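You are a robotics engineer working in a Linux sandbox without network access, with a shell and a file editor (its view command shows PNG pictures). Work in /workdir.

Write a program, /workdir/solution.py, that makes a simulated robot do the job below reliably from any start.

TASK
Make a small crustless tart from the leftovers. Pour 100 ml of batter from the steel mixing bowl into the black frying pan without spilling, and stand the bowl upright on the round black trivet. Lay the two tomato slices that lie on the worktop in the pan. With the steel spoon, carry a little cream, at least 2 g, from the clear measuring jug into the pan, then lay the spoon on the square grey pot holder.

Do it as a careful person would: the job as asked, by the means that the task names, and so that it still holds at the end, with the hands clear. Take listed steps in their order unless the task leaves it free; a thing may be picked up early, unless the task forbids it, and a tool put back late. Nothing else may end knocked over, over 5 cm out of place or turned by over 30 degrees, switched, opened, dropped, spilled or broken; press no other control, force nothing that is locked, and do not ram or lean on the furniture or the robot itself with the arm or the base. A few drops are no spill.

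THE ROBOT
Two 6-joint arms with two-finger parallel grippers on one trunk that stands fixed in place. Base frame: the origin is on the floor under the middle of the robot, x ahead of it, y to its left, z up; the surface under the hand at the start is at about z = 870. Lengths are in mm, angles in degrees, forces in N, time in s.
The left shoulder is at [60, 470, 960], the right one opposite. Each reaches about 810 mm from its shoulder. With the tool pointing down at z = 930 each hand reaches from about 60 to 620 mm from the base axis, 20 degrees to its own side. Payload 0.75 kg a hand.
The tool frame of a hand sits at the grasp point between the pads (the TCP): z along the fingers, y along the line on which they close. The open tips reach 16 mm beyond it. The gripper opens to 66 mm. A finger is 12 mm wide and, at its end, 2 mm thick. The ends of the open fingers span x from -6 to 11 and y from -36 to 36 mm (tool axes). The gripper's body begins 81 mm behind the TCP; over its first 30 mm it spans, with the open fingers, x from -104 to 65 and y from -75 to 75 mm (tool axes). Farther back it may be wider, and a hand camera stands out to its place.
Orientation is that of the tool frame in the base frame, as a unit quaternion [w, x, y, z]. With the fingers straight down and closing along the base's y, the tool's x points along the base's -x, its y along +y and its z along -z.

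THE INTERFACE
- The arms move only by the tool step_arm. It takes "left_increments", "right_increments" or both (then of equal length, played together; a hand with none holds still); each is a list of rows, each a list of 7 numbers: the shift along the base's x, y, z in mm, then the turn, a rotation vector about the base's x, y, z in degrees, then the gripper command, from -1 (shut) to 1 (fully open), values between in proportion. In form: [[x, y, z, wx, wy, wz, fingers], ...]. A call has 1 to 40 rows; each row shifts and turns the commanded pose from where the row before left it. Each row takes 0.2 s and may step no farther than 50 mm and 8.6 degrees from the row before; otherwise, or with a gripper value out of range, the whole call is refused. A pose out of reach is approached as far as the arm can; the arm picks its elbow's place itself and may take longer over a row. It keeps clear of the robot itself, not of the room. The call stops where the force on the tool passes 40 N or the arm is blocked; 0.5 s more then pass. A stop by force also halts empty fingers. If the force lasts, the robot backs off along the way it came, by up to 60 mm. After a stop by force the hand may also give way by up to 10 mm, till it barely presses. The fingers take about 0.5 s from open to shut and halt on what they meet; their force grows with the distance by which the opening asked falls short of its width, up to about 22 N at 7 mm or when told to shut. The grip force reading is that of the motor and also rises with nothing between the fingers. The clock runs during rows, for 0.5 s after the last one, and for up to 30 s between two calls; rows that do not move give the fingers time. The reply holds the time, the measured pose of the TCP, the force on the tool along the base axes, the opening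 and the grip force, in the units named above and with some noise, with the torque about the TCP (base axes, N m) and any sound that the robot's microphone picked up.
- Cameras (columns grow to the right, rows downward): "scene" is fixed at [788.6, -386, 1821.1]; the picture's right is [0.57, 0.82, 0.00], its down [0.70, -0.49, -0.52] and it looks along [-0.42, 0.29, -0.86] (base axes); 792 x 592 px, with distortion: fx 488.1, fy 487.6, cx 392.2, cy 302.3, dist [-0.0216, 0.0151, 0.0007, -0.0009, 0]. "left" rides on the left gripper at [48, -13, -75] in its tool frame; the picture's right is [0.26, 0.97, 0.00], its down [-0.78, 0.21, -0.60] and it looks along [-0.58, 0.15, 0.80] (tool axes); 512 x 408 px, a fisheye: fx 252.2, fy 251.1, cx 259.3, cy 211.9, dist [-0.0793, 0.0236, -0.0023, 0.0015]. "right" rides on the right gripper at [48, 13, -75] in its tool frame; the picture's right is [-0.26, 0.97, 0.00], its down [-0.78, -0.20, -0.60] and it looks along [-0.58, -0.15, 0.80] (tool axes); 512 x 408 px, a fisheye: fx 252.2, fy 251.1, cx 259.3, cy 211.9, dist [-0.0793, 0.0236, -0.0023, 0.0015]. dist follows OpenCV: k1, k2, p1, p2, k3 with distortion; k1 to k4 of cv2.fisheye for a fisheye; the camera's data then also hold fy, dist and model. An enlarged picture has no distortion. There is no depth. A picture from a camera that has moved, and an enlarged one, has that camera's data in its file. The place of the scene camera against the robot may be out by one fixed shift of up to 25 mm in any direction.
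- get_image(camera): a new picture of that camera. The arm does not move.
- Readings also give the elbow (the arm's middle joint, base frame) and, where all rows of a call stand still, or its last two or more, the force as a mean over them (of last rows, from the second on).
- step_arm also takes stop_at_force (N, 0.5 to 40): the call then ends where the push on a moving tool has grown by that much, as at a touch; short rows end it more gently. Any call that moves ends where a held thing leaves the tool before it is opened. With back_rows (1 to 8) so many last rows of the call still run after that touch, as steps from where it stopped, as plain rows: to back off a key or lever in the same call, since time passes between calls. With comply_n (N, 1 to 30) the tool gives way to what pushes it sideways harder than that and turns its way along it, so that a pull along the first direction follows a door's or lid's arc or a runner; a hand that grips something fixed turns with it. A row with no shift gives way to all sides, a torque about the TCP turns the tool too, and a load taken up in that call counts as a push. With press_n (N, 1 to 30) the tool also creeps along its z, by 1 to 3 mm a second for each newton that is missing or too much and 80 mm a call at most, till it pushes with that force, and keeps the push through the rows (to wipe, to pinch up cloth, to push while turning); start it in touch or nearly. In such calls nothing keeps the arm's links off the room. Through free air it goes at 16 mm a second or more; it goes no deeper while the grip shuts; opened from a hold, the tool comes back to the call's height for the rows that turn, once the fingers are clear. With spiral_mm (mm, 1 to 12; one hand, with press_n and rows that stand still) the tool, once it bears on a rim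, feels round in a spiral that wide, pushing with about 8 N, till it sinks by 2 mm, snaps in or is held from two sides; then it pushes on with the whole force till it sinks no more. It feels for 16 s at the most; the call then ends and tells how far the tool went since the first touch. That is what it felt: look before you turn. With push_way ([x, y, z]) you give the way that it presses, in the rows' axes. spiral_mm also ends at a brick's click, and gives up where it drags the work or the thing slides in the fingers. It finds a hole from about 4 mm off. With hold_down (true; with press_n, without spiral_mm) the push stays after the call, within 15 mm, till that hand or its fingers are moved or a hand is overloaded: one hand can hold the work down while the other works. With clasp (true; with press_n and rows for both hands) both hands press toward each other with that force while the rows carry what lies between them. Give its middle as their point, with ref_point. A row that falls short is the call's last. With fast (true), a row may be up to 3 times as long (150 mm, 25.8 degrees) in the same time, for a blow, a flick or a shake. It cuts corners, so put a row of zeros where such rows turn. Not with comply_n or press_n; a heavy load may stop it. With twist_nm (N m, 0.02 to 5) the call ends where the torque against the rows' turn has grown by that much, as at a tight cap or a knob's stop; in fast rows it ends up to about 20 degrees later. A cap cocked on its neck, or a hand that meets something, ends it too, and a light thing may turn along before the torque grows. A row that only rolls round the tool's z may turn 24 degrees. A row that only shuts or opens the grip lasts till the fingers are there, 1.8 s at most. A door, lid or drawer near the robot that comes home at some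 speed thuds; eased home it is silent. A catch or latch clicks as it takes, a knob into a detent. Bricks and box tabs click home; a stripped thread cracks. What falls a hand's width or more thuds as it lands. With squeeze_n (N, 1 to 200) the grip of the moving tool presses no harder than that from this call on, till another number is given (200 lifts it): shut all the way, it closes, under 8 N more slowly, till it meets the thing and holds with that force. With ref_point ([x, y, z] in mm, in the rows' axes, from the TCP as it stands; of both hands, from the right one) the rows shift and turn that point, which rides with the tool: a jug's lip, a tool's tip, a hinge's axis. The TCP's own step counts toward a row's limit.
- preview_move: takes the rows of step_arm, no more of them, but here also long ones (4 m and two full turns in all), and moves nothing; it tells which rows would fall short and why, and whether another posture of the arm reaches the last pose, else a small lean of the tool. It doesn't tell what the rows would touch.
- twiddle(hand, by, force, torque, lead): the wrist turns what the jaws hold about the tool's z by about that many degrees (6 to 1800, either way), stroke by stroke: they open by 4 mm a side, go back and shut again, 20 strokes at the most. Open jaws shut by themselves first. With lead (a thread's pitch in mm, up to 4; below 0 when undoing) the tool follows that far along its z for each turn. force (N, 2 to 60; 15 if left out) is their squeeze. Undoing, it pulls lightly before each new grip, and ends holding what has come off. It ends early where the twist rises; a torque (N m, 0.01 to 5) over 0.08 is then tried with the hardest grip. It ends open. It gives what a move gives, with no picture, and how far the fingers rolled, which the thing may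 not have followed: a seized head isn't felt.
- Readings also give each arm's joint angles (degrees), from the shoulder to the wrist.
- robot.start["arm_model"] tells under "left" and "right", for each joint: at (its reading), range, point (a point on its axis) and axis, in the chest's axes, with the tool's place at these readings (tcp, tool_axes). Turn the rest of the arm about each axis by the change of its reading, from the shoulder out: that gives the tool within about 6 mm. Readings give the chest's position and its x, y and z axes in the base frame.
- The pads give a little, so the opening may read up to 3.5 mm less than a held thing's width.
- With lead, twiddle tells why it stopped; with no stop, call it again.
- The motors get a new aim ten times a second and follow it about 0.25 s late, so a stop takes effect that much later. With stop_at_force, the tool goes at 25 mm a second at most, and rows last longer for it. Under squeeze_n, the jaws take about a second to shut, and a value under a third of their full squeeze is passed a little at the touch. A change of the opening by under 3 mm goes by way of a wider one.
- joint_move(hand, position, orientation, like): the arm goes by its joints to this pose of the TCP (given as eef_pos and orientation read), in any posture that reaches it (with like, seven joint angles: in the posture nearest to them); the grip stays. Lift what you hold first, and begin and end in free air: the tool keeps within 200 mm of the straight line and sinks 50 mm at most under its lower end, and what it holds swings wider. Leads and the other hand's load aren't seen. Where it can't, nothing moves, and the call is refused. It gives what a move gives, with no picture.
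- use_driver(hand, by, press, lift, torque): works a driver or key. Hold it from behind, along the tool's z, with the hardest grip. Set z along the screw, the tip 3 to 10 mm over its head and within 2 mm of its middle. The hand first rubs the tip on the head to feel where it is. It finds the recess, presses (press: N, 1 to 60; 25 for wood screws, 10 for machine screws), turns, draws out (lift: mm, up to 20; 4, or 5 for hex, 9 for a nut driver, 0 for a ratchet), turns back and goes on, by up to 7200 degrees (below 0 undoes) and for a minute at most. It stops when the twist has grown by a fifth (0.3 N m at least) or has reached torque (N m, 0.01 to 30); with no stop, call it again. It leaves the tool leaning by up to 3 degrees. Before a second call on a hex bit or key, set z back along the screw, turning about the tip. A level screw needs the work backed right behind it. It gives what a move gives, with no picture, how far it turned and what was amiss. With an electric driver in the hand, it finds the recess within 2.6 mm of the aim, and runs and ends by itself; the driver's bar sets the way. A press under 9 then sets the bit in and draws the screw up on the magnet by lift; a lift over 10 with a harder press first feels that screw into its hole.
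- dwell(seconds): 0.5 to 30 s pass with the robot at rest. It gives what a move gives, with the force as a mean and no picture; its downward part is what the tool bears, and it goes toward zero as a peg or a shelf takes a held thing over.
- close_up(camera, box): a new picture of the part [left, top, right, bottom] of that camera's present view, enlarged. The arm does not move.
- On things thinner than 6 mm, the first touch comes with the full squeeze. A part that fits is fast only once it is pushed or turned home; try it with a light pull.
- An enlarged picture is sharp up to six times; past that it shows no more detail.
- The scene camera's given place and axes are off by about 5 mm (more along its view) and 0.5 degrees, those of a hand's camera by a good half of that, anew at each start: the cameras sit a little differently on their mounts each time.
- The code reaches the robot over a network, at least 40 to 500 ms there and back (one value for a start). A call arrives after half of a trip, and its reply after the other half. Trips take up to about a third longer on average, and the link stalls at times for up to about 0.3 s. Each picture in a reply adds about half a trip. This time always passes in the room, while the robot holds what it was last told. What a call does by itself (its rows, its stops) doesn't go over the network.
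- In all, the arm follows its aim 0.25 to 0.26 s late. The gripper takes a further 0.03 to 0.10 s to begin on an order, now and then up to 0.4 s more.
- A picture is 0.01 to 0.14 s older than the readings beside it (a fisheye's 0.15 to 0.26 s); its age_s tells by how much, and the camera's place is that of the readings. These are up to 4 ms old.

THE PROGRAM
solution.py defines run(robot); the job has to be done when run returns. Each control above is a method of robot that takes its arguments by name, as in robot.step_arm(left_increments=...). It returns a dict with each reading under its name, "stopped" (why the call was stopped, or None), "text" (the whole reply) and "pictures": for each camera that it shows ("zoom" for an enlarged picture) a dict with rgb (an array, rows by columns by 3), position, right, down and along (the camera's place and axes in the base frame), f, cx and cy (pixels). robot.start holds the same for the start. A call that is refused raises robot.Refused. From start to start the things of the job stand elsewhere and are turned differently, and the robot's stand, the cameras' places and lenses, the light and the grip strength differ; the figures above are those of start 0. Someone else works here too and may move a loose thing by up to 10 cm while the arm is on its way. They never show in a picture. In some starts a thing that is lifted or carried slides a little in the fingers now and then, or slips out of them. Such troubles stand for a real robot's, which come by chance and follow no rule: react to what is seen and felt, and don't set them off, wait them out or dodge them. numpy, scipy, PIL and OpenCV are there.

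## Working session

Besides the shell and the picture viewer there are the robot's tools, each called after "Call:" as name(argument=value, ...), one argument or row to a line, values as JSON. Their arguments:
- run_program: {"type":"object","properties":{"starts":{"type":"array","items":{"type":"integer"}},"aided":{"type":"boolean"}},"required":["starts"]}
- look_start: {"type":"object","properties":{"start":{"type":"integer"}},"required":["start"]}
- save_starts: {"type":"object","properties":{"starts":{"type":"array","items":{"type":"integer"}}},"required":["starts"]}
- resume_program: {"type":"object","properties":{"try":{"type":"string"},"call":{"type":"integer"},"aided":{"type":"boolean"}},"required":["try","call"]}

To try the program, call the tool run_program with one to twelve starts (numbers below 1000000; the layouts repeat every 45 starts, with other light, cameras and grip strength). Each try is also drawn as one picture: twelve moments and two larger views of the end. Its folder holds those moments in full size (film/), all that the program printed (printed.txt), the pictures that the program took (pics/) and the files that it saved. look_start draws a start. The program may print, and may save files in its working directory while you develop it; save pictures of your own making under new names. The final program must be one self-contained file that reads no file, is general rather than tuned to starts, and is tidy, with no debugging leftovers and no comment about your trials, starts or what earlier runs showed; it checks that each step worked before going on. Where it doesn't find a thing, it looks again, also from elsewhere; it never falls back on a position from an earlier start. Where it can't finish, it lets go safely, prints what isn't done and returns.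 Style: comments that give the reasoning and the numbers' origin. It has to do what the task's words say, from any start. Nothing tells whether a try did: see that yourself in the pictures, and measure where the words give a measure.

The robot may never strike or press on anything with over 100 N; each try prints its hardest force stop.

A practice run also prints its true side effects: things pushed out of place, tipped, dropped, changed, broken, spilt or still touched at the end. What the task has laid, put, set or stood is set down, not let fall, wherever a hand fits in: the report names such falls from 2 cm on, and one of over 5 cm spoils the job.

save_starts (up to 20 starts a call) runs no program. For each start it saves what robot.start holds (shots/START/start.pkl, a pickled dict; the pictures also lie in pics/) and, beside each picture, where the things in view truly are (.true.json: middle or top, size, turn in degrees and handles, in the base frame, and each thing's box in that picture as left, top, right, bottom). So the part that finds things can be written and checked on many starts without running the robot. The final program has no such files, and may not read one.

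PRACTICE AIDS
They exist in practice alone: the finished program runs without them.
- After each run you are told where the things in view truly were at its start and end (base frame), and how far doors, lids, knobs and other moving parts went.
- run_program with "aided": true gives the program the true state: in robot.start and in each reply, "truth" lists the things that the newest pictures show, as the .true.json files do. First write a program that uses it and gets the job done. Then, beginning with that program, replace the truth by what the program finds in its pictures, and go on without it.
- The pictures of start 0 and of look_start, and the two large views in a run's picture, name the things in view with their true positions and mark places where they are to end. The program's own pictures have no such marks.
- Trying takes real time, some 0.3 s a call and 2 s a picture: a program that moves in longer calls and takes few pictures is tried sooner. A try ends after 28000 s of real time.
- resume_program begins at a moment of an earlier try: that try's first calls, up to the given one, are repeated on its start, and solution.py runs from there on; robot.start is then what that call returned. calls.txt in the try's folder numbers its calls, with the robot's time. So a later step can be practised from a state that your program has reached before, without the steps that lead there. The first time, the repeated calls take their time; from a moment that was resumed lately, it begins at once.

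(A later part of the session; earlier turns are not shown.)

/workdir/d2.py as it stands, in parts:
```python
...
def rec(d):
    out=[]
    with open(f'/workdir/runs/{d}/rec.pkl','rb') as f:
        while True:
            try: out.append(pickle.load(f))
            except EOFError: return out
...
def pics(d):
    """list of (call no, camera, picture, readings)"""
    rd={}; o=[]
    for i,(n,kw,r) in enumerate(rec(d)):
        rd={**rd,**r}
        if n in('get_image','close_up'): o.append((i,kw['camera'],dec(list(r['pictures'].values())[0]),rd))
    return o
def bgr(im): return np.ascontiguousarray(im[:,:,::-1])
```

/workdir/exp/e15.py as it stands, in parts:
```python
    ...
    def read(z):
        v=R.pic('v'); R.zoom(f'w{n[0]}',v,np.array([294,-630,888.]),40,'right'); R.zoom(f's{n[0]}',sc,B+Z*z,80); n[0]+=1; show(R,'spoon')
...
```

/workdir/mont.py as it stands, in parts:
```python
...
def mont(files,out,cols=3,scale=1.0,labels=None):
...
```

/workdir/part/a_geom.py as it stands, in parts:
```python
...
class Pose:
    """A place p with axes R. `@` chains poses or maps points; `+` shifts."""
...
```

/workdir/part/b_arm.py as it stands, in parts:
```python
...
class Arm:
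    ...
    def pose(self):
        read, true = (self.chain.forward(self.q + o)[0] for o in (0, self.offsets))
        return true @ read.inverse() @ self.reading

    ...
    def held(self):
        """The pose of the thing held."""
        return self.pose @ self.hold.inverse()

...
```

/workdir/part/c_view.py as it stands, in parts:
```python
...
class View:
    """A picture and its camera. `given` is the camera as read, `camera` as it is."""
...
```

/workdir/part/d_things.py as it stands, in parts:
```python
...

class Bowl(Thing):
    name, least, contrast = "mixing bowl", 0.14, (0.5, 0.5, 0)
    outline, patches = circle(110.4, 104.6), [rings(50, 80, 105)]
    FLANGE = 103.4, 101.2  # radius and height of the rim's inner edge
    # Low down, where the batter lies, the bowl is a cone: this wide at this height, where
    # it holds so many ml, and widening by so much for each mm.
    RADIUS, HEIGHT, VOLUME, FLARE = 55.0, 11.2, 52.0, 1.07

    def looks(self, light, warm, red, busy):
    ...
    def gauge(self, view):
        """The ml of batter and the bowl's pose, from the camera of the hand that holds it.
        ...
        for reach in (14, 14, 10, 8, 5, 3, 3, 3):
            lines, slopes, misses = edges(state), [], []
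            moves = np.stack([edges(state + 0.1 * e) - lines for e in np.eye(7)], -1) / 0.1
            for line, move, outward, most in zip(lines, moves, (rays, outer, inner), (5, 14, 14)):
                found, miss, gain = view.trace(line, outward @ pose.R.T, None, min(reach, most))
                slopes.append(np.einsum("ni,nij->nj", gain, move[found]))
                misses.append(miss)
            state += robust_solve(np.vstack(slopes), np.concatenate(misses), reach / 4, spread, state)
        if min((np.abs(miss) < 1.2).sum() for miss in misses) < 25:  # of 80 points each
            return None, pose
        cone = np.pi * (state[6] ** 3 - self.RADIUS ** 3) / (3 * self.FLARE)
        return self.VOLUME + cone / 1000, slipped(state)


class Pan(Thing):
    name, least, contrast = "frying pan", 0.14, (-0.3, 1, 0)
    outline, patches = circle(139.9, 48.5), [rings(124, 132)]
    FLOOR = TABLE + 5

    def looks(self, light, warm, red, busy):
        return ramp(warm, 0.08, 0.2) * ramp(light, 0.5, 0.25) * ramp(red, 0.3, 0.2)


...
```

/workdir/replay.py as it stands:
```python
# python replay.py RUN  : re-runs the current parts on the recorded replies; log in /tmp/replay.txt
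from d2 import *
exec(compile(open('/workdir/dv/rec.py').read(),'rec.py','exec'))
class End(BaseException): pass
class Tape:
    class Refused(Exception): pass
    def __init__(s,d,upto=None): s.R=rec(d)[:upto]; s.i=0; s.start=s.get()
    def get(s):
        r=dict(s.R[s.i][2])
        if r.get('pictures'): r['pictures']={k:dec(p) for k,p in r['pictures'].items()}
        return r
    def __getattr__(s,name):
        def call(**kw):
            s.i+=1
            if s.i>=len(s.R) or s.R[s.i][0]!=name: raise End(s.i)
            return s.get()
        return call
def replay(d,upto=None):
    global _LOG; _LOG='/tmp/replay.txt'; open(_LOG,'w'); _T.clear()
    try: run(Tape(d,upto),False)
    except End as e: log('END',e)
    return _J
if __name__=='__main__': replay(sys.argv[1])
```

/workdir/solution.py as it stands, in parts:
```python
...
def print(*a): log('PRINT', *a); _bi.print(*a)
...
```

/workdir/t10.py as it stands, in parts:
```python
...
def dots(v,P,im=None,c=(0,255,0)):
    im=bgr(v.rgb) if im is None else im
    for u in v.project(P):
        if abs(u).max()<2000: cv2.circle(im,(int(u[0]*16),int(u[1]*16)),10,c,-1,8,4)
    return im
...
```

Call:
run_program(
  starts=[30,0,3,36],
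  aided=true,
)

```text
start 30: the program ran to its end; ended at 409 s after 271 calls; force stops 0; side effects: tomato slice was dropped, not set down; picture: runs/042_start30/film.png
truly, at the start (base frame, mm): steel mixing bowl middle [338.0, -319.0, 922.0], turned 76.0 degrees; frying pan middle [578.0, -30.0, 913.0], turned 0.0 degrees; trivet middle [600.0, -290.0, 879.0], turned -90.0 degrees; tomato slice middle [269.0, -51.0, 873.0], turned -28.0 degrees; tomato slice middle [273.0, 80.0, 873.0], turned 45.0 degrees; steel spoon middle [344.0, 146.0, 881.0], turned -1.0 degrees; measuring jug middle [440.0, 216.0, 942.0], turned -90.0 degrees; pot holder middle [370.0, 448.0, 876.0], turned -41.0 degrees
truly, at the end (base frame, mm): steel mixing bowl middle [603.0, -290.0, 940.0], turned 66.0 degrees; frying pan middle [578.0, -30.0, 913.0], turned 0.0 degrees; trivet middle [600.0, -290.0, 879.0], turned -90.0 degrees; tomato slice middle [269.0, -51.0, 873.0], turned -28.0 degrees; tomato slice middle [430.0, 136.0, 882.0], turned 120.0 degrees; steel spoon middle [344.0, 146.0, 881.0], turned -1.0 degrees; measuring jug middle [440.0, 216.0, 942.0], turned -90.0 degrees; pot holder middle [370.0, 448.0, 876.0], turned -41.0 degrees
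truly, parts that move: top worktop drawer slides from 0 (shut) to 475 (open) mm: 0 at the start, 0 to 0 on the way, 0 at the end; kitchen scale tare button slides from 0 (shut) to 2 (open) mm: -0 at the start, -0 to -0 on the way, -0 at the end; second worktop drawer slides from 0 (shut) to 475 (open) mm: 0 at the start, 0 to 0 on the way, 0 at the end; right base cupboard door turns from 0 (shut) to 108 (open) degrees: 0 at the start, 0 to 0 on the way, 0 at the end
Poured 97 ml of batter.
Trouble: the slice is not seen in the pan.
Trouble: the tomato slice can't be found.
Trouble: the tomato slice can't be found.
Not done: laying the first slice in the pan; laying the second slice in the pan; carrying cream into the pan; laying the spoon on the pot holder

start 0: the program ran to its end; ended at 161 s after 113 calls; force stops 0; side effects: mixing bowl is still touched; picture: runs/042_start0/film.png
truly, at the start (base frame, mm): steel mixing bowl middle [363.0, -321.0, 922.0], turned -89.0 degrees; frying pan middle [578.0, -30.0, 913.0], turned 0.0 degrees; trivet middle [600.0, -290.0, 879.0], turned -90.0 degrees; tomato slice middle [286.0, -58.0, 873.0], turned -126.0 degrees; tomato slice middle [261.0, 63.0, 873.0], turned -21.0 degrees; steel spoon middle [344.0, 146.0, 881.0], turned -1.0 degrees; measuring jug middle [440.0, 216.0, 942.0], turned -90.0 degrees; pot holder middle [387.0, 471.0, 876.0], turned -67.0 degrees
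truly, at the end (base frame, mm): steel mixing bowl middle [563.0, -136.0, 1018.0], turned -59.0 degrees; frying pan middle [578.0, -30.0, 913.0], turned 0.0 degrees; trivet middle [600.0, -290.0, 879.0], turned -90.0 degrees; tomato slice middle [286.0, -58.0, 873.0], turned -126.0 degrees; tomato slice middle [261.0, 63.0, 873.0], turned -21.0 degrees; steel spoon middle [344.0, 146.0, 881.0], turned -1.0 degrees; measuring jug middle [440.0, 216.0, 942.0], turned -90.0 degrees; pot holder middle [387.0, 471.0, 876.0], turned -67.0 degrees; whisk middle [655.0, -435.0, 897.0], turned 2.0 degrees; oven glove middle [872.0, -299.0, 884.0], turned -90.0 degrees; clear plastic bowl middle [635.0, -575.0, 906.0], turned -90.0 degrees; top worktop drawer middle [468.0, -497.0, 746.0], slid to 0.0 (shut 0.0, open 475.0)
truly, parts that move: top worktop drawer slides from 0 (shut) to 475 (open) mm: 0 at the start, 0 to 0 on the way, 0 at the end; kitchen scale tare button slides from 0 (shut) to 2 (open) mm: -0 at the start, -0 to -0 on the way, -0 at the end; second worktop drawer slides from 0 (shut) to 475 (open) mm: 0 at the start, 0 to 0 on the way, 0 at the end
Trouble: the batter in the bowl can't be gauged.
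Trouble: the batter in the bowl can't be gauged.
Trouble: the batter in the bowl can't be gauged.
Not done: pouring the batter; standing the bowl on the trivet; laying the first slice in the pan; laying the second slice in the pan; carrying cream into the pan; laying the spoon on the pot holder

start 3: the program ran to its end; ended at 187 s after 113 calls; force stops 0; side effects: mixing bowl is still touched; picture: runs/042_start3/film.png
truly, at the start (base frame, mm): steel mixing bowl middle [454.0, -352.0, 922.0], turned 111.0 degrees; frying pan middle [678.0, -30.0, 913.0], turned 0.0 degrees; trivet middle [723.0, -285.0, 879.0], turned 3.0 degrees; tomato slice middle [387.0, -81.0, 873.0], turned 153.0 degrees; tomato slice middle [406.0, 21.0, 873.0], turned -4.0 degrees; steel spoon middle [445.0, 152.0, 881.0], turned 0.0 degrees; measuring jug middle [526.0, 265.0, 942.0], turned 174.0 degrees; pot holder middle [436.0, 458.0, 876.0], turned -19.0 degrees
truly, at the end (base frame, mm): steel mixing bowl middle [607.0, -165.0, 1024.0], turned 142.0 degrees; frying pan middle [678.0, -30.0, 913.0], turned 0.0 degrees; trivet middle [723.0, -285.0, 879.0], turned 3.0 degrees; tomato slice middle [387.0, -81.0, 873.0], turned 153.0 degrees; tomato slice middle [406.0, 21.0, 873.0], turned -4.0 degrees; steel spoon middle [445.0, 152.0, 881.0], turned 0.0 degrees; measuring jug middle [526.0, 265.0, 942.0], turned 174.0 degrees; pot holder middle [436.0, 458.0, 876.0], turned -19.0 degrees; whisk middle [755.0, -435.0, 897.0], turned 2.0 degrees; top worktop drawer middle [568.0, -497.0, 746.0], slid to 0.0 (shut 0.0, open 475.0); clear plastic bowl middle [735.0, -575.0, 906.0], turned -90.0 degrees; kitchen scale middle [480.0, -630.0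, 879.0], turned -90.0 degrees
truly, parts that move: top worktop drawer slides from 0 (shut) to 475 (open) mm: 0 at the start, 0 to 0 on the way, 0 at the end; kitchen scale tare button slides from 0 (shut) to 2 (open) mm: -0 at the start, -0 to -0 on the way, -0 at the end; second worktop drawer slides from 0 (shut) to 475 (open) mm: 0 at the start, 0 to 0 on the way, 0 at the end
Trouble: the batter in the bowl can't be gauged.
Trouble: the batter in the bowl can't be gauged.
Trouble: the batter in the bowl can't be gauged.
Not done: pouring the batter; standing the bowl on the trivet; laying the first slice in the pan; laying the second slice in the pan; carrying cream into the pan; laying the spoon on the pot holder

start 36: the program ran to its end; ended at 280 s after 153 calls; force stops 0; side effects: mixing bowl is still touched; picture: runs/042_start36/film.png
truly, at the start (base frame, mm): steel mixing bowl middle [445.0, -365.0, 922.0], turned -96.0 degrees; frying pan middle [678.0, -30.0, 913.0], turned 0.0 degrees; trivet middle [743.0, -295.0, 879.0], turned 91.0 degrees; tomato slice middle [386.0, -69.0, 873.0], turned -147.0 degrees; tomato slice middle [362.0, 14.0, 873.0], turned 22.0 degrees; steel spoon middle [444.0, 146.0, 881.0], turned -1.0 degrees; measuring jug middle [540.0, 216.0, 942.0], turned -90.0 degrees; pot holder middle [471.0, 487.0, 876.0], turned -47.0 degrees
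truly, at the end (base frame, mm): steel mixing bowl middle [599.0, -168.0, 1019.0], turned -61.0 degrees; frying pan middle [678.0, -30.0, 913.0], turned 0.0 degrees; trivet middle [743.0, -295.0, 879.0], turned 91.0 degrees; tomato slice middle [386.0, -69.0, 873.0], turned -147.0 degrees; tomato slice middle [362.0, 14.0, 873.0], turned 22.0 degrees; steel spoon middle [444.0, 146.0, 881.0], turned -1.0 degrees; measuring jug middle [540.0, 216.0, 942.0], turned -90.0 degrees; pot holder middle [471.0, 487.0, 876.0], turned -47.0 degrees; whisk middle [755.0, -435.0, 897.0], turned 2.0 degrees; top worktop drawer middle [568.0, -497.0, 746.0], slid to 0.0 (shut 0.0, open 475.0); clear plastic bowl middle [735.0, -575.0, 906.0], turned -90.0 degrees; kitchen scale middle [480.0, -630.0, 879.0], turned -90.0 degrees
truly, parts that move: top worktop drawer slides from 0 (shut) to 475 (open) mm: 0 at the start, 0 to 0 on the way, 0 at the end; kitchen scale tare button slides from 0 (shut) to 2 (open) mm: -0 at the start, -0 to -0 on the way, -0 at the end; second worktop drawer slides from 0 (shut) to 475 (open) mm: 0 at the start, 0 to 0 on the way, 0 at the end
Trouble: the batter in the bowl can't be gauged.
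Trouble: the batter in the bowl can't be gauged.
Trouble: the batter in the bowl can't be gauged.
Not done: pouring the batter; standing the bowl on the trivet; laying the first slice in the pan; laying the second slice in the pan; carrying cream into the pan; laying the spoon on the pot holder
```

```bash
cd /workdir; for s in 0 3 36; do echo == $s; grep -E "CALIB|GAUGE|POUR|HANDLE|MOVED|FIND.* v13" runs/042_start$s/log.txt | cut -c1-130 | head -16; done; echo == 30; sed -n '/^#44 /,/^#200 /p' runs/042_start30/log.txt | grep -v "look \[" | cut -c1-140 | sed 's/pour_batter\///; s/lay_slice\///' | head -175
```

```text
== 0
CALIB 0.76 marks 6 [ 7.9 15.2 -4.5 -0.6 0.3 0.4] [-1.5 -0.1 0.5 5.2 -1.1 -0.9] [-0.8 0.5 -0.7 0.5 1.8 -0.3]
FIND bowl v13 0.48 [ 364.7 -316.5] g0.0 err[1.7 4.5 0.5] yaw -0/-89.0 tilt 0/0
FIND pan v13 0.58 [491.7 -25.1] g-0.0 err[1.7 4.9 0. ] yaw 0/0.0 tilt 0/0
FIND trivet v13 0.33 [ 601. -285.] g-0.0 err[1. 5. 0.] yaw -0/-90.0 tilt 0/0
FIND jug v13 0.61 [440.5 234.9] g0.0 err[15.5 18.9 0. ] yaw -0/-90.0 tilt 0/0
HANDLE -90/-90.0
FIND slice v13 0.80 [286.8 -54.1] g-0.0 err[0.8 3.9 0. ] yaw 0/-126.0 tilt 0/0
FIND slice v13 0.87 [261.3 66.7] g-0.0 err[0.3 3.7 0. ] yaw -0/-21.0 tilt 0/0
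FIND holder v13 0.43 [374.1 466.4] g-0.0 err[-12.9 -4.6 0. ] yaw 22/-67.0 tilt 0/0
FIND spoon v13 0.11 [343.4 150.2] g0.0 err[-0.6 4.2 0. ] yaw -2/-1.0 tilt 0/17
GAUGE None slip[-0. -0. -0. 0. -0. 0.] err[ 1.5 2.2 -2.6] yaw -125/-59.0 tilt 1/1
GAUGE None slip[-0. 0. -0. -0. -0. 0.] err[ 1.4 2.9 -2.1] yaw -124/-59.0 tilt 0/1
GAUGE None slip[-0. -0. -0. -0. -0. -0.] err[ 0.7 3.2 -1.9] yaw -124/-59.0 tilt 0/1
GAUGE None slip[-0. -0. -0. -0. -0. 0.] err[ 1.1 3.5 -2.1] yaw -124/-58.0 tilt 0/1
GAUGE None slip[-0. 0. -0. -0. -0. 0.] err[ 1.4 3. -1.8] yaw -124/-59.0 tilt 0/1
GAUGE None slip[-0. -0. -0. -0. -0. -0.] err[ 0.8 3.2 -1.8] yaw -124/-58.0 tilt 0/1
== 3
CALIB 0.80 marks 6 [ -3.9 -14. -15.7 -0.1 -0. -0.5] [ 0.1 0.3 -0.2 -1.6 2.3 -1.9] [ 1.8 0.6 -0.6 -3.3 -0.3 -2.5]
FIND bowl v13 0.65 [ 445.9 -356.2] g-0.0 err[-8.1 -4.2 0.5] yaw -0/111.0 tilt 0/0
FIND pan v13 0.60 [585.3 -35.6] g0.0 err[-4.7 -5.6 0. ] yaw 0/0.0 tilt 0/0
FIND trivet v13 0.29 [ 714.4 -292.2] g-0.1 err[-8.6 -7.2 0. ] yaw 0/3.0 tilt 0/0
FIND jug v13 0.62 [539.6 258.4] g-0.0 err[28.6 -6.6 0. ] yaw -0/174.0 tilt 0/0
HANDLE 174/174.0
FIND slice v13 0.82 [400.6 16.8] g-0.0 err[-5.4 -4.2 0. ] yaw -0/-4.0 tilt 0/0
FIND slice v13 0.80 [380.8 -84.9] g0.0 err[-6.2 -3.9 0. ] yaw 0/153.0 tilt 0/0
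FIND holder v13 0.47 [434.3 442.2] g-0.0 err[ -1.7 -15.8 0. ] yaw 72/-19.0 tilt 0/0
FIND spoon v13 0.22 [441.7 147.8] g0.1 err[-3.3 -4.2 0. ] yaw -0/0.0 tilt 0/0
GAUGE None slip[-0. -0. -0. -0. 0. -0.] err[-9.4 -5. -5.5] yaw -130/142.0 tilt 1/3
GAUGE None slip[-0. 0. -0. -0. -0. -0.] err[-9.1 -4.5 -4.6] yaw -130/142.0 tilt 0/2
GAUGE None slip[-0. 0. -0. 0. -0. 0.] err[-9.2 -4.8 -4.9] yaw -131/142.0 tilt 1/2
GAUGE None slip[-0. 0. -0. 0. -0. -0.] err[-8.6 -5. -4.9] yaw -130/142.0 tilt 0/2
GAUGE None slip[-0. -0. -0. -0. 0. 0.] err[-8.6 -4.9 -4.3] yaw -131/142.0 tilt 0/2
GAUGE None slip[-0. 0. -0. 0. -0. 0.] err[-9. -4.1 -4.9] yaw -130/142.0 tilt 0/2
== 36
CALIB 0.81 marks 6 [ 3.5 -7.7 -13. -0.1 0.2 0.1] [ 1.1 0.1 -0. -2.9 -0.2 -0.6] [-1. 0.1 -0.3 2.9 0.6 -0.2]
FIND bowl v13 0.62 [ 444.1 -367.2] g-0.0 err[-0.9 -2.2 0.5] yaw -0/-96.0 tilt 0/0
FIND pan v13 0.61 [588.3 -32.7] g0.0 err[-1.7 -2.7 0. ] yaw 0/0.0 tilt 0/0
FIND trivet v13 0.40 [ 740.4 -297.1] g-0.0 err[-2.6 -2.1 0. ] yaw 0/91.0 tilt 0/0
FIND jug v13 0.56 [538.3 227.6] g0.0 err[13.3 11.6 0. ] yaw 0/-90.0 tilt 0/0
HANDLE -90/-90.0
FIND slice v13 0.82 [359.4 10.7] g-0.0 err[-2.6 -3.3 0. ] yaw 0/22.0 tilt 0/0
FIND slice v13 0.79 [383.7 -72. ] g-0.0 err[-2.3 -3. 0. ] yaw 0/-147.0 tilt 0/0
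FIND holder v13 0.54 [459.8 472.3] g-0.0 err[-11.2 -14.7 0. ] yaw 44/-47.0 tilt 0/0
FIND spoon v13 0.15 [440.6 142.8] g0.0 err[-3.4 -3.2 0. ] yaw -2/-1.0 tilt 0/17
GAUGE None slip[-0. -0. -0. -0. -0. 0.] err[-0. -2.5 0.5] yaw -131/-61.0 tilt 1/1
GAUGE None slip[-0. 0. -0. -0. -0. 0.] err[ 0. -2.5 0.1] yaw -131/-61.0 tilt 0/1
GAUGE None slip[-0. 0. -0. -0. 0. -0.] err[-0.2 -2.8 -0.3] yaw -130/-61.0 tilt 0/1
GAUGE None slip[-0. 0. -0. 0. 0. -0.] err[-0.5 -2.1 -0.5] yaw -130/-61.0 tilt 0/1
GAUGE None slip[-0. 0. -0. 0. -0. 0.] err[ 0. -2.9 -0.7] yaw -130/-61.0 tilt 0/1
GAUGE None slip[-0. 0. -0. 0. 0. -0.] err[ 0.3 -2.9 -0.4] yaw -131/-61.0 tilt 0/1
== 30
#44 t74.6 take_bowl/approach/travel/swing r21 [ 235.1 -375.5 1085.4] lag 0,2,-6 F 6,5,8 w60.0
#45 t76.1 take_bowl/approach/travel/settle r4 [ 232.7 -376.5 1029.2] lag 2,3,-7 F 6,6,6 w60.0
#46 t77.0 take_bowl/approach/travel/settle r1 [ 234.4 -374.6 1025.3] lag 3,4,-9 F 1,-1,7 w60.0
FIND bowl v2 0.65 [ 341.8 -314.5] g0.0 err[3.8 4.5 0.5] yaw -0/76.0 tilt 0/0
#50 t80.1 take_bowl/settle r2 [ 240.1 -370.2 1002.1] lag 3,3,-10 F -1,-1,7 w60.0
#51 t81.2 take_bowl/settle r1 [ 242.2 -369.6 997.8] lag 3,3,-8 F -3,1,8 w60.0
#52 t83.1 take_bowl/settle r6 [ 257.1 -362.4 945.2] lag 2,3,-8 F 0,0,7 w60.0
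#53 t84.0 take_bowl/settle r1 [ 255.4 -362.4 943.9] lag 2,4,-6 F -3,-2,-1 w60.0
#54 t85.0 take_bowl/settle r1 [ 254.5 -363. 943.3] lag 3,5,-3 F 1,-1,-3 w60.0
#55 t86.0 take_bowl/settle r1 [ 254.5 -361.9 944.1] lag 3,4,-1 F 2,-2,-7 w60.0
#56 t87.1 take_bowl/settle r1 [ 254.6 -361.8 945.2] lag 4,4,0 F 5,3,-8 w60.0
#57 t88.2 take_bowl/take/grip r1 [ 255. -361.9 946. ] lag 4,4,0 F 3,3,-6 w20.0
#58 t89.4 take_bowl/take/grip r1 [ 255.3 -362.3 946.4] lag 4,5,-1 F 5,1,-1 w11.4
#59 t91.9 take_bowl/shift r9 [ 254.3 -362. 981.7] lag 4,4,4 F 2,2,-14 w11.4
#60 t94.0 take_bowl/settle r7 [ 255.4 -360.8 1033.4] lag 2,3,4 F 0,2,-14 w11.4
HELD bowl err[4. 2.9 0.5] yaw -151/78.0 tilt 2/3
FIND pan v1 0.64 [493.1 -24.1] g-0.1 err[3.1 5.9 0. ] yaw -0/0.0 tilt 0/0
#62 t96.3 swing l6 [ 273.7 223.5 1152.9] lag 4,-2,-3 F -7,8,-10 w65.9
#63 t102.8 gauge/settle r29 [ 543.3 -174.9 1028.3] lag 3,2,7 F -24,-14,-14 w11.4
#64 t103.8 gauge/settle r1 [ 543.8 -176. 1029.7] lag 2,1,14 F -20,-10,-14 w11.4
#65 t104.8 gauge/settle r1 [ 543.8 -176.3 1031.5] lag 1,0,19 F 12,7,1 w11.4
#66 t105.7 gauge/settle r1 [ 544.4 -176.9 1031.4] lag -1,0,23 F 0,0,-8 w11.4
#67 t106.7 gauge/settle r1 [ 544.4 -177.2 1030.7] lag -2,0,29 F 30,18,5 w11.4
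#68 t107.6 gauge/settle r1 [ 543.2 -176.7 1035.8] lag -3,0,30 F 24,15,2 w11.4
#69 t111.3 gauge [3]
GAUGE 152.1 slip[ 0.7 -0. 0. -1.6 1.6 -1.1] err[ 3.3 5.7 -1.3] yaw -123/104.0 tilt 2/2
#72 t116.8 pour_portion r15 [ 538.6 -172.3 1062.4] lag -3,-2,29 F 20,19,1 w11.4
HELD bowl err[ 4.3 4.7 -2.1] yaw -123/98.0 tilt 38/38
FIND pan v2 0.34 [491.8 -24.7] g-0.0 err[1.8 5.3 0. ] yaw -0/0.0 tilt 0/0
#76 t119.7 pour_portion/settle r1 [ 537.3 -173.1 1063. ] lag -3,-2,28 F 19,18,1 w11.4
#77 t123.8 pour_portion/tip r16 [ 524.1 -163.1 1060. ] lag -3,-3,26 F 15,16,-2 w11.4
#78 t125.1 pour_portion/tip r3 [ 520.7 -162.1 1059.8] lag -2,-2,24 F 13,16,-2 w11.2
#79 t135.8 pour_portion [10]
#80 t141.4 pour_portion r24 [ 536.1 -180.1 1060.7] lag 2,2,5 F -21,-12,-13 w11.2
POUR aim 57.6 got 57.9
#81 t142.3 gauge/settle r1 [ 536. -179.9 1060.7] lag 2,2,5 F -23,-13,-14 w11.2
#82 t143.6 gauge/settle r3 [ 540.9 -178.2 1036.6] lag 3,2,5 F -23,-12,-13 w11.2
#83 t147.3 gauge [3]
GAUGE 85.2 slip[ 0.7 -0. -0.5 -1. 1.5 -2. ] err[ 2.5 6.5 -1.1] yaw -123/104.0 tilt 1/1
#86 t152.7 pour_portion r15 [ 539.8 -170.8 1039.2] lag -2,-2,27 F 19,18,0 w11.2
HELD bowl err[ 3. 5.6 -2.4] yaw -123/97.0 tilt 40/39
FIND pan v2 0.24 [491.8 -25.1] g-0.0 err[1.8 4.9 0. ] yaw -0/0.0 tilt 0/0
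#90 t155.6 pour_portion/settle r1 [ 539.4 -171. 1039.5] lag -1,-2,27 F 18,18,1 w11.2
#91 t156.9 pour_portion/settle r3 [ 536.5 -174.7 1062.4] lag -2,-2,26 F 18,18,2 w11.2
#92 t160.8 pour_portion/tip r16 [ 521.5 -163.8 1059.7] lag -2,-3,21 F 13,13,-1 w11.2
#93 t162.1 pour_portion/tip r3 [ 518.7 -162.6 1060.7] lag -2,-2,18 F 10,11,-2 w11.2
#94 t172.8 pour_portion [10]
#95 t178.3 pour_portion r24 [ 537.4 -181.8 1059.3] lag 2,1,4 F -20,-11,-11 w11.0
POUR aim 60.6 got 60.6
#96 t179.2 gauge/settle r1 [ 537.4 -181.7 1059.4] lag 2,1,4 F -19,-10,-11 w11.0
#97 t180.6 gauge/settle r3 [ 540.4 -180.1 1034.5] lag 3,3,5 F -14,-8,-7 w11.0
#98 t184.3 gauge [3]
GAUGE 54.7 slip[ 0.9 -0.1 -0.5 -0.4 1.3 -2.4] err[ 3.1 6.1 -0.1] yaw -124/103.0 tilt 1/1
PRINT Poured 97 ml of batter.
#101 t186.9 stand_bowl r1 [ 541.2 -180.3 1034. ] lag 2,2,5 F -15,-9,-7 w11.0
HELD bowl err[ 2.7 6.5 -0.1] yaw -124/102.0 tilt 1/1
FIND trivet v3 0.26 [ 603.9 -284.1] g-0.1 err[3.9 5.9 0. ] yaw -0/-90.0 tilt 0/0
#107 t192.5 stand_bowl/park/swing l7 [ 61.6 216. 1124.5] lag -2,4,-4 F 0,-11,6 w65.9
#108 t195.8 stand_bowl/settle r13 [ 511.5 -313.8 1019.8] lag 0,-1,17 F 19,9,1 w11.0
#109 t197.0 stand_bowl/settle r2 [ 509.9 -317.3 1034.1] lag 0,0,17 F 19,7,2 w11.2
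HELD bowl err[ 3.2 8.6 -0.6] yaw -161/65.0 tilt 0/0
FIND trivet v2 0.01 NO [ 600.5 -353.3] g0.0 err[ 0.5 -63.3 0. ] yaw -0/-90.0 tilt 0/0
#113 t201.7 stand_bowl/touch_down/settle r10 [ 506.2 -319.1 988.9] lag 3,1,5 F 8,5,4 w11.2
#114 t202.8 stand_bowl/touch_down/settle r2 [ 507.5 -317.8 981.7] lag 6,3,0 F -8,-2,-1 w11.2
#115 t203.8 stand_bowl/touch_down/settle r1 [ 508.3 -317.5 974. ] lag 7,4,3 F -16,-6,-5 w11.2
#116 t204.7 stand_bowl/touch_down/settle r1 [ 510.2 -316.2 976.5] lag 6,4,3 F -16,-6,-7 w11.2
#117 t205.6 stand_bowl/touch_down/shift r1 [ 510.7 -315.5 975.2] lag 5,3,1 F -8,-3,-1 w11.2
#118 t206.5 stand_bowl/touch_down/shift r1 [ 511.8 -315.5 974.4] lag 4,3,-2 F 2,2,4 w11.2
#119 t207.4 stand_bowl/touch_down/shift r1 [ 511.1 -315.5 970. ] lag 3,2,-2 F 2,1,4 w11.2
#120 t208.3 stand_bowl/touch_down/shift r1 [ 510.3 -315.7 966.2] lag 3,2,-2 F 2,0,4 w11.2
#121 t209.3 stand_bowl/touch_down/shift r1 [ 509.9 -316.1 963.4] lag 3,2,-3 F 3,1,5 w11.2
#122 t210.2 stand_bowl/touch_down/shift r1 [ 511.1 -315.7 962.5] lag 2,2,-6 F 4,1,9 w11.0
#123 t211.1 stand_bowl/touch_down/relax r1 [ 510.5 -316. 961.7] lag 1,0,0 F 13,4,8 w11.0
#124 t212.2 stand_bowl/release/grip r1 [ 509.8 -316.3 961.1] lag 1,1,0 F 5,2,1 w19.2
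#125 t213.3 stand_bowl/release/grip r1 [ 508.9 -316.8 958.9] lag 2,1,3 F 7,3,3 w50.2
#126 t216.0 stand_bowl/shift r10 [ 476.8 -327. 1052.6] lag 0,1,13 F 0,0,-8 w50.2
MOVED bowl [600.0, -294.0, 1011.0] [603.0, -290.0, 940.0] 66.0 0
FIND bowl v2 0.53 [ 606.2 -283.7] g0.1 err[3.2 6.3 0.5] yaw -0/66.0 tilt 0/0
#130 t218.9 stand_bowl/park/rise r1 [ 475.6 -327.9 1074.9] lag 1,1,5 F -7,-4,-8 w50.2
#131 t223.8 stand_bowl/park/swing r21 [ 59.9 -215.4 1122.8] lag 0,-4,-3 F 1,11,6 w50.2
FIND pan v1 0.60 [492.8 -23.8] g-0.1 err[2.8 6.2 0. ] yaw 0/0.0 tilt 0/0
FIND slice v1 0.00 NO [ 338. -174.] g4.6 err[ 69. -123. 5.] yaw -0/-28.0 tilt 0/0
FIND slice v1 0.95 [274.7 82.9] g-0.1 err[1.7 2.9 0. ] yaw -0/45.0 tilt 0/0
#135 t226.2 take_slice/approach/grip r1 [ 58.7 -216.6 1122.8] lag 1,-3,-3 F -2,12,7 w65.9
#136 t228.9 take_slice/approach/travel/swing r10 [ 255.4 37.5 1078.6] lag 3,2,2 F -8,-23,-10 w65.9
#137 t231.2 take_slice/approach/travel/settle r8 [263.1 57.8 968.7] lag 3,2,-4 F 1,4,6 w65.9
#138 t232.2 take_slice/approach/travel/settle r1 [266.8 57.9 963.6] lag 1,4,-3 F -1,-4,4 w65.9
FIND slice v2 0.79 [275.8 82.6] g-0.6 err[2.8 2.6 0. ] yaw 0/45.0 tilt 0/0
#142 t237.2 take_slice/touch_down/settle r12 [273.4 78.2 900. ] lag 3,2,-4 F 1,1,6 w65.9
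#143 t238.3 take_slice/touch_down/shift r1 [274.4 78.9 895.6] lag 3,2,-3 F 0,0,6 w65.9
#144 t239.2 take_slice/touch_down/shift r1 [274.6 79.1 892.4] lag 3,2,-4 F 2,4,5 w65.9
#145 t240.1 take_slice/touch_down/shift r1 [274.2 78.2 889.1] lag 3,2,-5 F 2,5,5 w65.9
#146 t241.0 take_slice/touch_down/shift r1 [274.4 78.8 887.5] lag 3,2,-7 F 0,1,10 w65.9
#147 t241.9 take_slice/touch_down/shift r1 [274.4 79.1 887.5] lag 3,2,-11 F 2,6,16 w65.9
#148 t243.0 take_slice/touch_down/relax r2 [274.3 78.8 887.3] lag 0,0,-1 F -2,-5,0 w65.9
#149 t246.3 take_slice/take/grip r1 [276.3 76.9 887.3] lag -2,2,-1 F 4,7,6 w39.0
#150 t248.7 settle r8 [272.5 74.9 932.5] lag 4,2,28 F -1,0,-8 w38.9
#151 t250.0 settle r3 [277.1 77.7 961.7] lag 3,1,27 F 3,11,-2 w38.9
#152 t254.3 settle r18 [478.5 -91.1 969.3] lag 3,-1,20 F 14,14,0 w38.9
#153 t255.2 settle r1 [478.4 -96.2 963.4] lag 2,0,16 F 15,13,2 w38.9
HELD slice err[ 2.1 4. -0.4] yaw -28/17.0 tilt 15/16
FIND pan v2 0.34 [492.5 -25.1] g0.0 err[2.5 4.9 0. ] yaw -0/0.0 tilt 0/0
#157 t259.6 settle r8 [478.1 -96.4 921.9] lag 2,0,-4 F 2,2,6 w38.9
#158 t260.9 settle r3 [476.9 -96.7 896.6] lag 3,3,-2 F -5,-5,3 w38.9
#159 t261.8 settle r1 [477. -95. 897.5] lag 4,3,0 F -13,-13,0 w38.9
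#160 t262.9 release/grip r1 [476.8 -94.5 897.7] lag 4,3,0 F -4,-4,3 w46.9 [('heard', 'thud')]
#161 t264.0 release/grip r1 [477. -94.3 897.7] lag 4,2,-1 F -6,-4,4 w59.8 [('heard', 'thud')]
#162 t266.4 shift r8 [ 439.4 -127.1 979.5] lag 1,-1,13 F 12,12,0 w59.8
MOVED small [481.0, -95.0, 951.0] [430.0, 136.0, 882.0] 120.0 176
#165 t269.7 park/rise r5 [ 437.2 -125.6 1063.8] lag 2,-2,16 F -2,-1,-8 w59.8
#166 t273.0 park/swing r12 [ 59. -214.7 1119.8] lag 1,-5,0 F 1,11,5 w59.8
FIND slice v2 0.00 NO [ 334.4 -180.1] g2.0 err[ 65.4 -129.1 5. ] yaw 0/-28.0 tilt 0/0
PRINT Trouble: the slice is not seen in the pan.
#168 t274.3 recover/release/grip r1 [ 59.1 -216.3 1119.8] lag 1,-4,0 F 1,10,7 w59.8
#169 t275.2 recover/release/grip r1 [ 58.9 -216.4 1119.8] lag 1,-3,1 F 0,10,6 w59.8
#170 t276.1 recover/park/swing r1 [ 58.9 -216.4 1119.6] lag 1,-3,1 F 1,9,6 w59.8
#171 t277.0 recover/release/grip l1 [ 59.6 220.1 1125.6] lag 0,0,-6 F 0,-1,0 w65.9
#172 t278.0 recover/release/grip l1 [ 59.6 220.1 1125.6] lag 0,0,-6 F 0,-1,0 w65.9
#173 t278.9 recover/park/swing l1 [ 59.6 220.1 1125.6] lag 0,0,-6 F 0,0,0 w65.9
FIND pan v1 0.53 [492.8 -23.9] g-0.1 err[2.8 6.1 0. ] yaw 0/0.0 tilt 0/0
FIND slice v1 0.00 NO [ 332.3 -176.9] g1.7 err[ 63.3 -125.9 5. ] yaw -0/-28.0 tilt 0/0
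FIND slice v1 0.01 NO [379.8 127.1] g0.6 err[-50.2 -8.9 -9. ] yaw 0/120.0 tilt 0/176
#177 t282.4 take_slice/locate/look_round/swing l8 [ 306.3 258.3 1201.8] lag 6,-1,-2 F -8,6,-10 w65.9
#180 t285.9 take_slice/locate/look_round/swing l6 [ 415.9 302.9 1112.3] lag 6,-2,-2 F -11,5,-7 w65.9
#183 t290.6 take_slice/locate/look_round/swing l12 [ 452.6 328.7 1131.9] lag 2,-2,-2 F -16,0,-11 w65.9
#186 t294.4 take_slice/locate/look_round/swing l8 [ 507.8 213.6 1101.3] lag 2,-4,-1 F -20,9,-10 w65.9
#189 t300.3 take_slice/locate/look_round/swing l18 [ 445.9 87.7 1084.5] lag -4,1,16 F 20,-19,10 w65.9
#192 t303.8 take_slice/locate/look_round/swing l6 [ 250.2 55.5 1122.9] lag 0,7,7 F 3,-20,6 w65.9
#195 t308.6 take_slice/locate/look_round/park/swing l12 [ 59.9 217.3 1126. ] lag 0,3,-6 F 0,-11,7 w65.9
FIND slice v7 0.00 NO [257.9 -13.5] g1.3 err[-11.1 37.5 0. ] yaw 0/-28.0 tilt 0/0
FIND slice v7 0.19 NO [431.6 136.7] g1.8 err[ 1.6 0.7 -9. ] yaw 0/120.0 tilt 0/176
#197 t311.5 take_slice/locate/look_round/swing r8 [ 307.4 -257.1 1200.9] lag 5,-1,-1 F -6,-6,-8 w59.8
#200 t315.0 take_slice/locate/look_round/swing r6 [ 416.7 -300.7 1113. ] lag 6,0,-3 F -10,-5,-8 w59.8
```

```bash
cd /workdir; for s in 30 0 3 36; do stat -c '%n %w %y' runs/042_start$s/solution.py runs/042_start$s/log.txt runs/042_start$s/film.png | cut -c1-100; done; cat > t15.py <<'E'
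from replay import *
import replay as RP
ims=[]
for s in (0,3,36,30):
    P=[p for p in pics(f'042_start{s}') if p[0]>60 and p[1]=='right']; ims.append(bgr(P[0][2]['rgb']))
P=[p for p in pics('042_start30') if 150<p[0]<166 and p[1]=='right']; ims+=[bgr(p[2]['rgb']) for p in P]
mont(ims,'v/a.png',3)
print(rec('042_start30')[160][2]['text'][-700:])
E
python t15.py
```

```text
runs/042_start30/solution.py 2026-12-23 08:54:05.029884070 +0000 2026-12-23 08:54:05.033801682 +0000
runs/042_start30/log.txt 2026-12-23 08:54:12.069884367 +0000 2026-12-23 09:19:43.075280754 +0000
runs/042_start30/film.png 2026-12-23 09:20:29.445950898 +0000 1970-01-01 00:00:00.000000000 +0000
runs/042_start0/solution.py 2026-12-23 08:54:04.969884068 +0000 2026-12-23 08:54:04.972945308 +0000
runs/042_start0/log.txt 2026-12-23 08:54:11.741884353 +0000 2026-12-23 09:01:06.781644089 +0000
runs/042_start0/film.png 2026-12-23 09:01:55.989903935 +0000 1970-01-01 00:00:00.000000000 +0000
runs/042_start3/solution.py 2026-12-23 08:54:00.689883887 +0000 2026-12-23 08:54:00.695752229 +0000
runs/042_start3/log.txt 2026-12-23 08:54:08.985884237 +0000 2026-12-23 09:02:01.035862604 +0000
runs/042_start3/film.png 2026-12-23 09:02:52.021906298 +0000 1970-01-01 00:00:00.000000000 +0000
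runs/042_start36/solution.py 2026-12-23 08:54:04.157884033 +0000 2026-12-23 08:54:04.163501149 +0000
runs/042_start36/log.txt 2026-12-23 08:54:11.649884349 +0000 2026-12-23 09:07:11.978738768 +0000
runs/042_start36/film.png 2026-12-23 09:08:16.517919985 +0000 1970-01-01 00:00:00.000000000 +0000
]
left_moment: [-0.04, 0.01, 0.01]
left_gripper_width: 65.9
left_finger_force: 0.0
left_joint angles: [90.1, -25.9, 0.0, 103.1, 0.4, 92.4, 0.0]
left_elbow: [59.9, 547.1, 1256.0]
right_eef_pos: [472.2, -97.1, 892.5]
right_orientation: [0.235, -0.387, 0.89, 0.054]
right_contact_force: [-3.7, -3.6, 3.4]
right_mean force: [-6.38, -7.0, 2.18]
right_moment: [-0.27, 0.31, -0.08]
right_gripper_width: 46.9
right_finger_force: 0.0
right_joint angles: [43.3, 27.7, 0.0, 87.7, -5.2, 37.0, -0.3]
right_elbow: [200.1, -338.0, 1198.0]
right joints allow a turn about the tool's z of: [170.0, -170.0]
chest position: [-0.1, -0.0, 960.0]
chest axes: [[1.0, 0.0, 0.0], [0.0, 1.0, 0.0], [0.0, 0.0, 1.0]]
heard: thud
```

View /workdir/v/a.png

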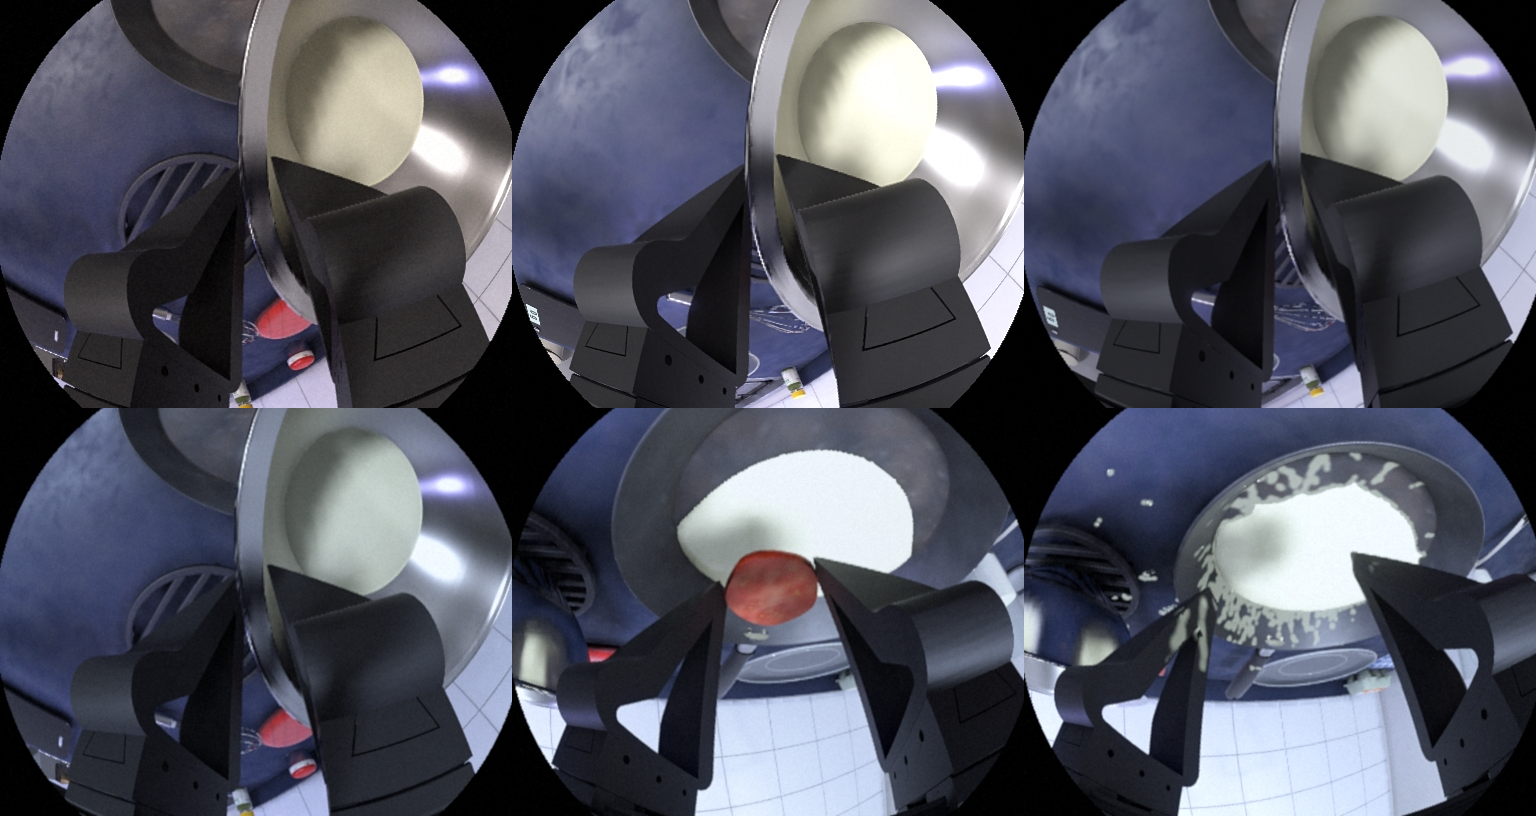

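```bash
cd /workdir; cat > t15.py <<'E'
import replay as RP
from replay import *
from t10 import dots
import inspect,textwrap
G=[]; g0=RP.Bowl.gauge
def g(self,v):
    a=type('A',(),dict(pose=v.arm.pose,held=v.arm.held))(); r=g0(self,v); w=RP._cp.copy(v); w.arm=None; G.append((w.__dict__,a.pose.__dict__,a.held.__dict__)); return r
RP.Bowl.gauge=g
for s in (0,3,36,30): replay(f'042_start{s}',100 if s==30 else 76)
pickle.dump(G,open('v/G.pkl','wb')); print(len(G))
E
python t15.py; cat > t16.py <<'E'
import d2
from d2 import *
from t10 import dots
src=open('part/d_things.py').read(); src=src[src.index('class Bowl'):src.index('class Pan')].replace("        if min((np.abs(miss)","        global LL; LL=lines; print(swings[swing][[3,5]],radii[radius],scores.max().round(2),state,[int((np.abs(m)<1.2).sum()) for m in misses],end=' ')\n        if min((np.abs(miss)")
exec(src); ims=[]
for vd,p,h in pickle.load(open('v/G.pkl','rb')):
    v=View.__new__(View); v.__dict__.update(vd); v.arm=type('A',(),dict(pose=Pose(p['p'],p['R']),held=Pose(h['p'],h['R'])))()
    print(Bowl().gauge(v)[0]); im=cv2.cvtColor(np.uint8(np.clip(60+80*v.tones[...,0],0,255)),cv2.COLOR_GRAY2BGR); ims.append(dots(v,LL.reshape(-1,3),im)[:,200:])
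mont(ims[:8:2],'v/a.png',4)
E
python t16.py
```

```text
Trouble: the batter in the bowl can't be gauged.
Trouble: the batter in the bowl can't be gauged.
Trouble: the batter in the bowl can't be gauged.
11
[-4. -2.] 62.0 0.66 [ 0.71 -1.53  1.42 -6.05  6.28 -0.69 60.59] [64, 12, 35] None
[-4. -2.] 62.0 0.66 [ 0.02 -0.76 -8.95 -1.53 -0.37 -2.45 60.88] [67, 13, 59] None
[-3. -2.] 62.0 0.67 [ 0.04 -0.52  7.63 -7.28  2.09 -1.38 61.64] [61, 10, 21] None
[-4.  2.] 63.0 0.65 [  0.34   2.37   6.32  -8.39 -13.13  -1.69  57.24] [29, 11, 30] None
[-5.  1.] 62.0 0.66 [ -0.11   1.69   8.41 -10.18  -4.89  -0.46  58.83] [47, 9, 32] None
[-5.  1.] 62.0 0.67 [ 0.02 -0.03  8.43 -9.72 -0.24  1.04 60.53] [47, 5, 26] None
[-1. -1.] 63.0 0.65 [  0.09   0.46   1.43   1.09 -10.84  -3.85  64.37] [29, 17, 31] None
[-1. -1.] 63.0 0.67 [  0.12   0.7    2.55  -0.9  -11.92  -3.35  62.38] [29, 17, 33] None
[-1. -1.] 63.0 0.66 [  0.07   0.8    2.24  -0.56 -12.19  -3.52  62.29] [29, 15, 30] None
[ 1. -2.] 64.0 0.7 [-0.03  0.68  0.23  1.62 -1.17 -1.54 64.53] [66, 41, 60] 152.13635185865672
[ 0. -1.] 59.0 0.77 [ 0.01  0.19 -0.5  -0.15  0.8  -0.63 58.51] [68, 47, 62] 85.23520934202733
```

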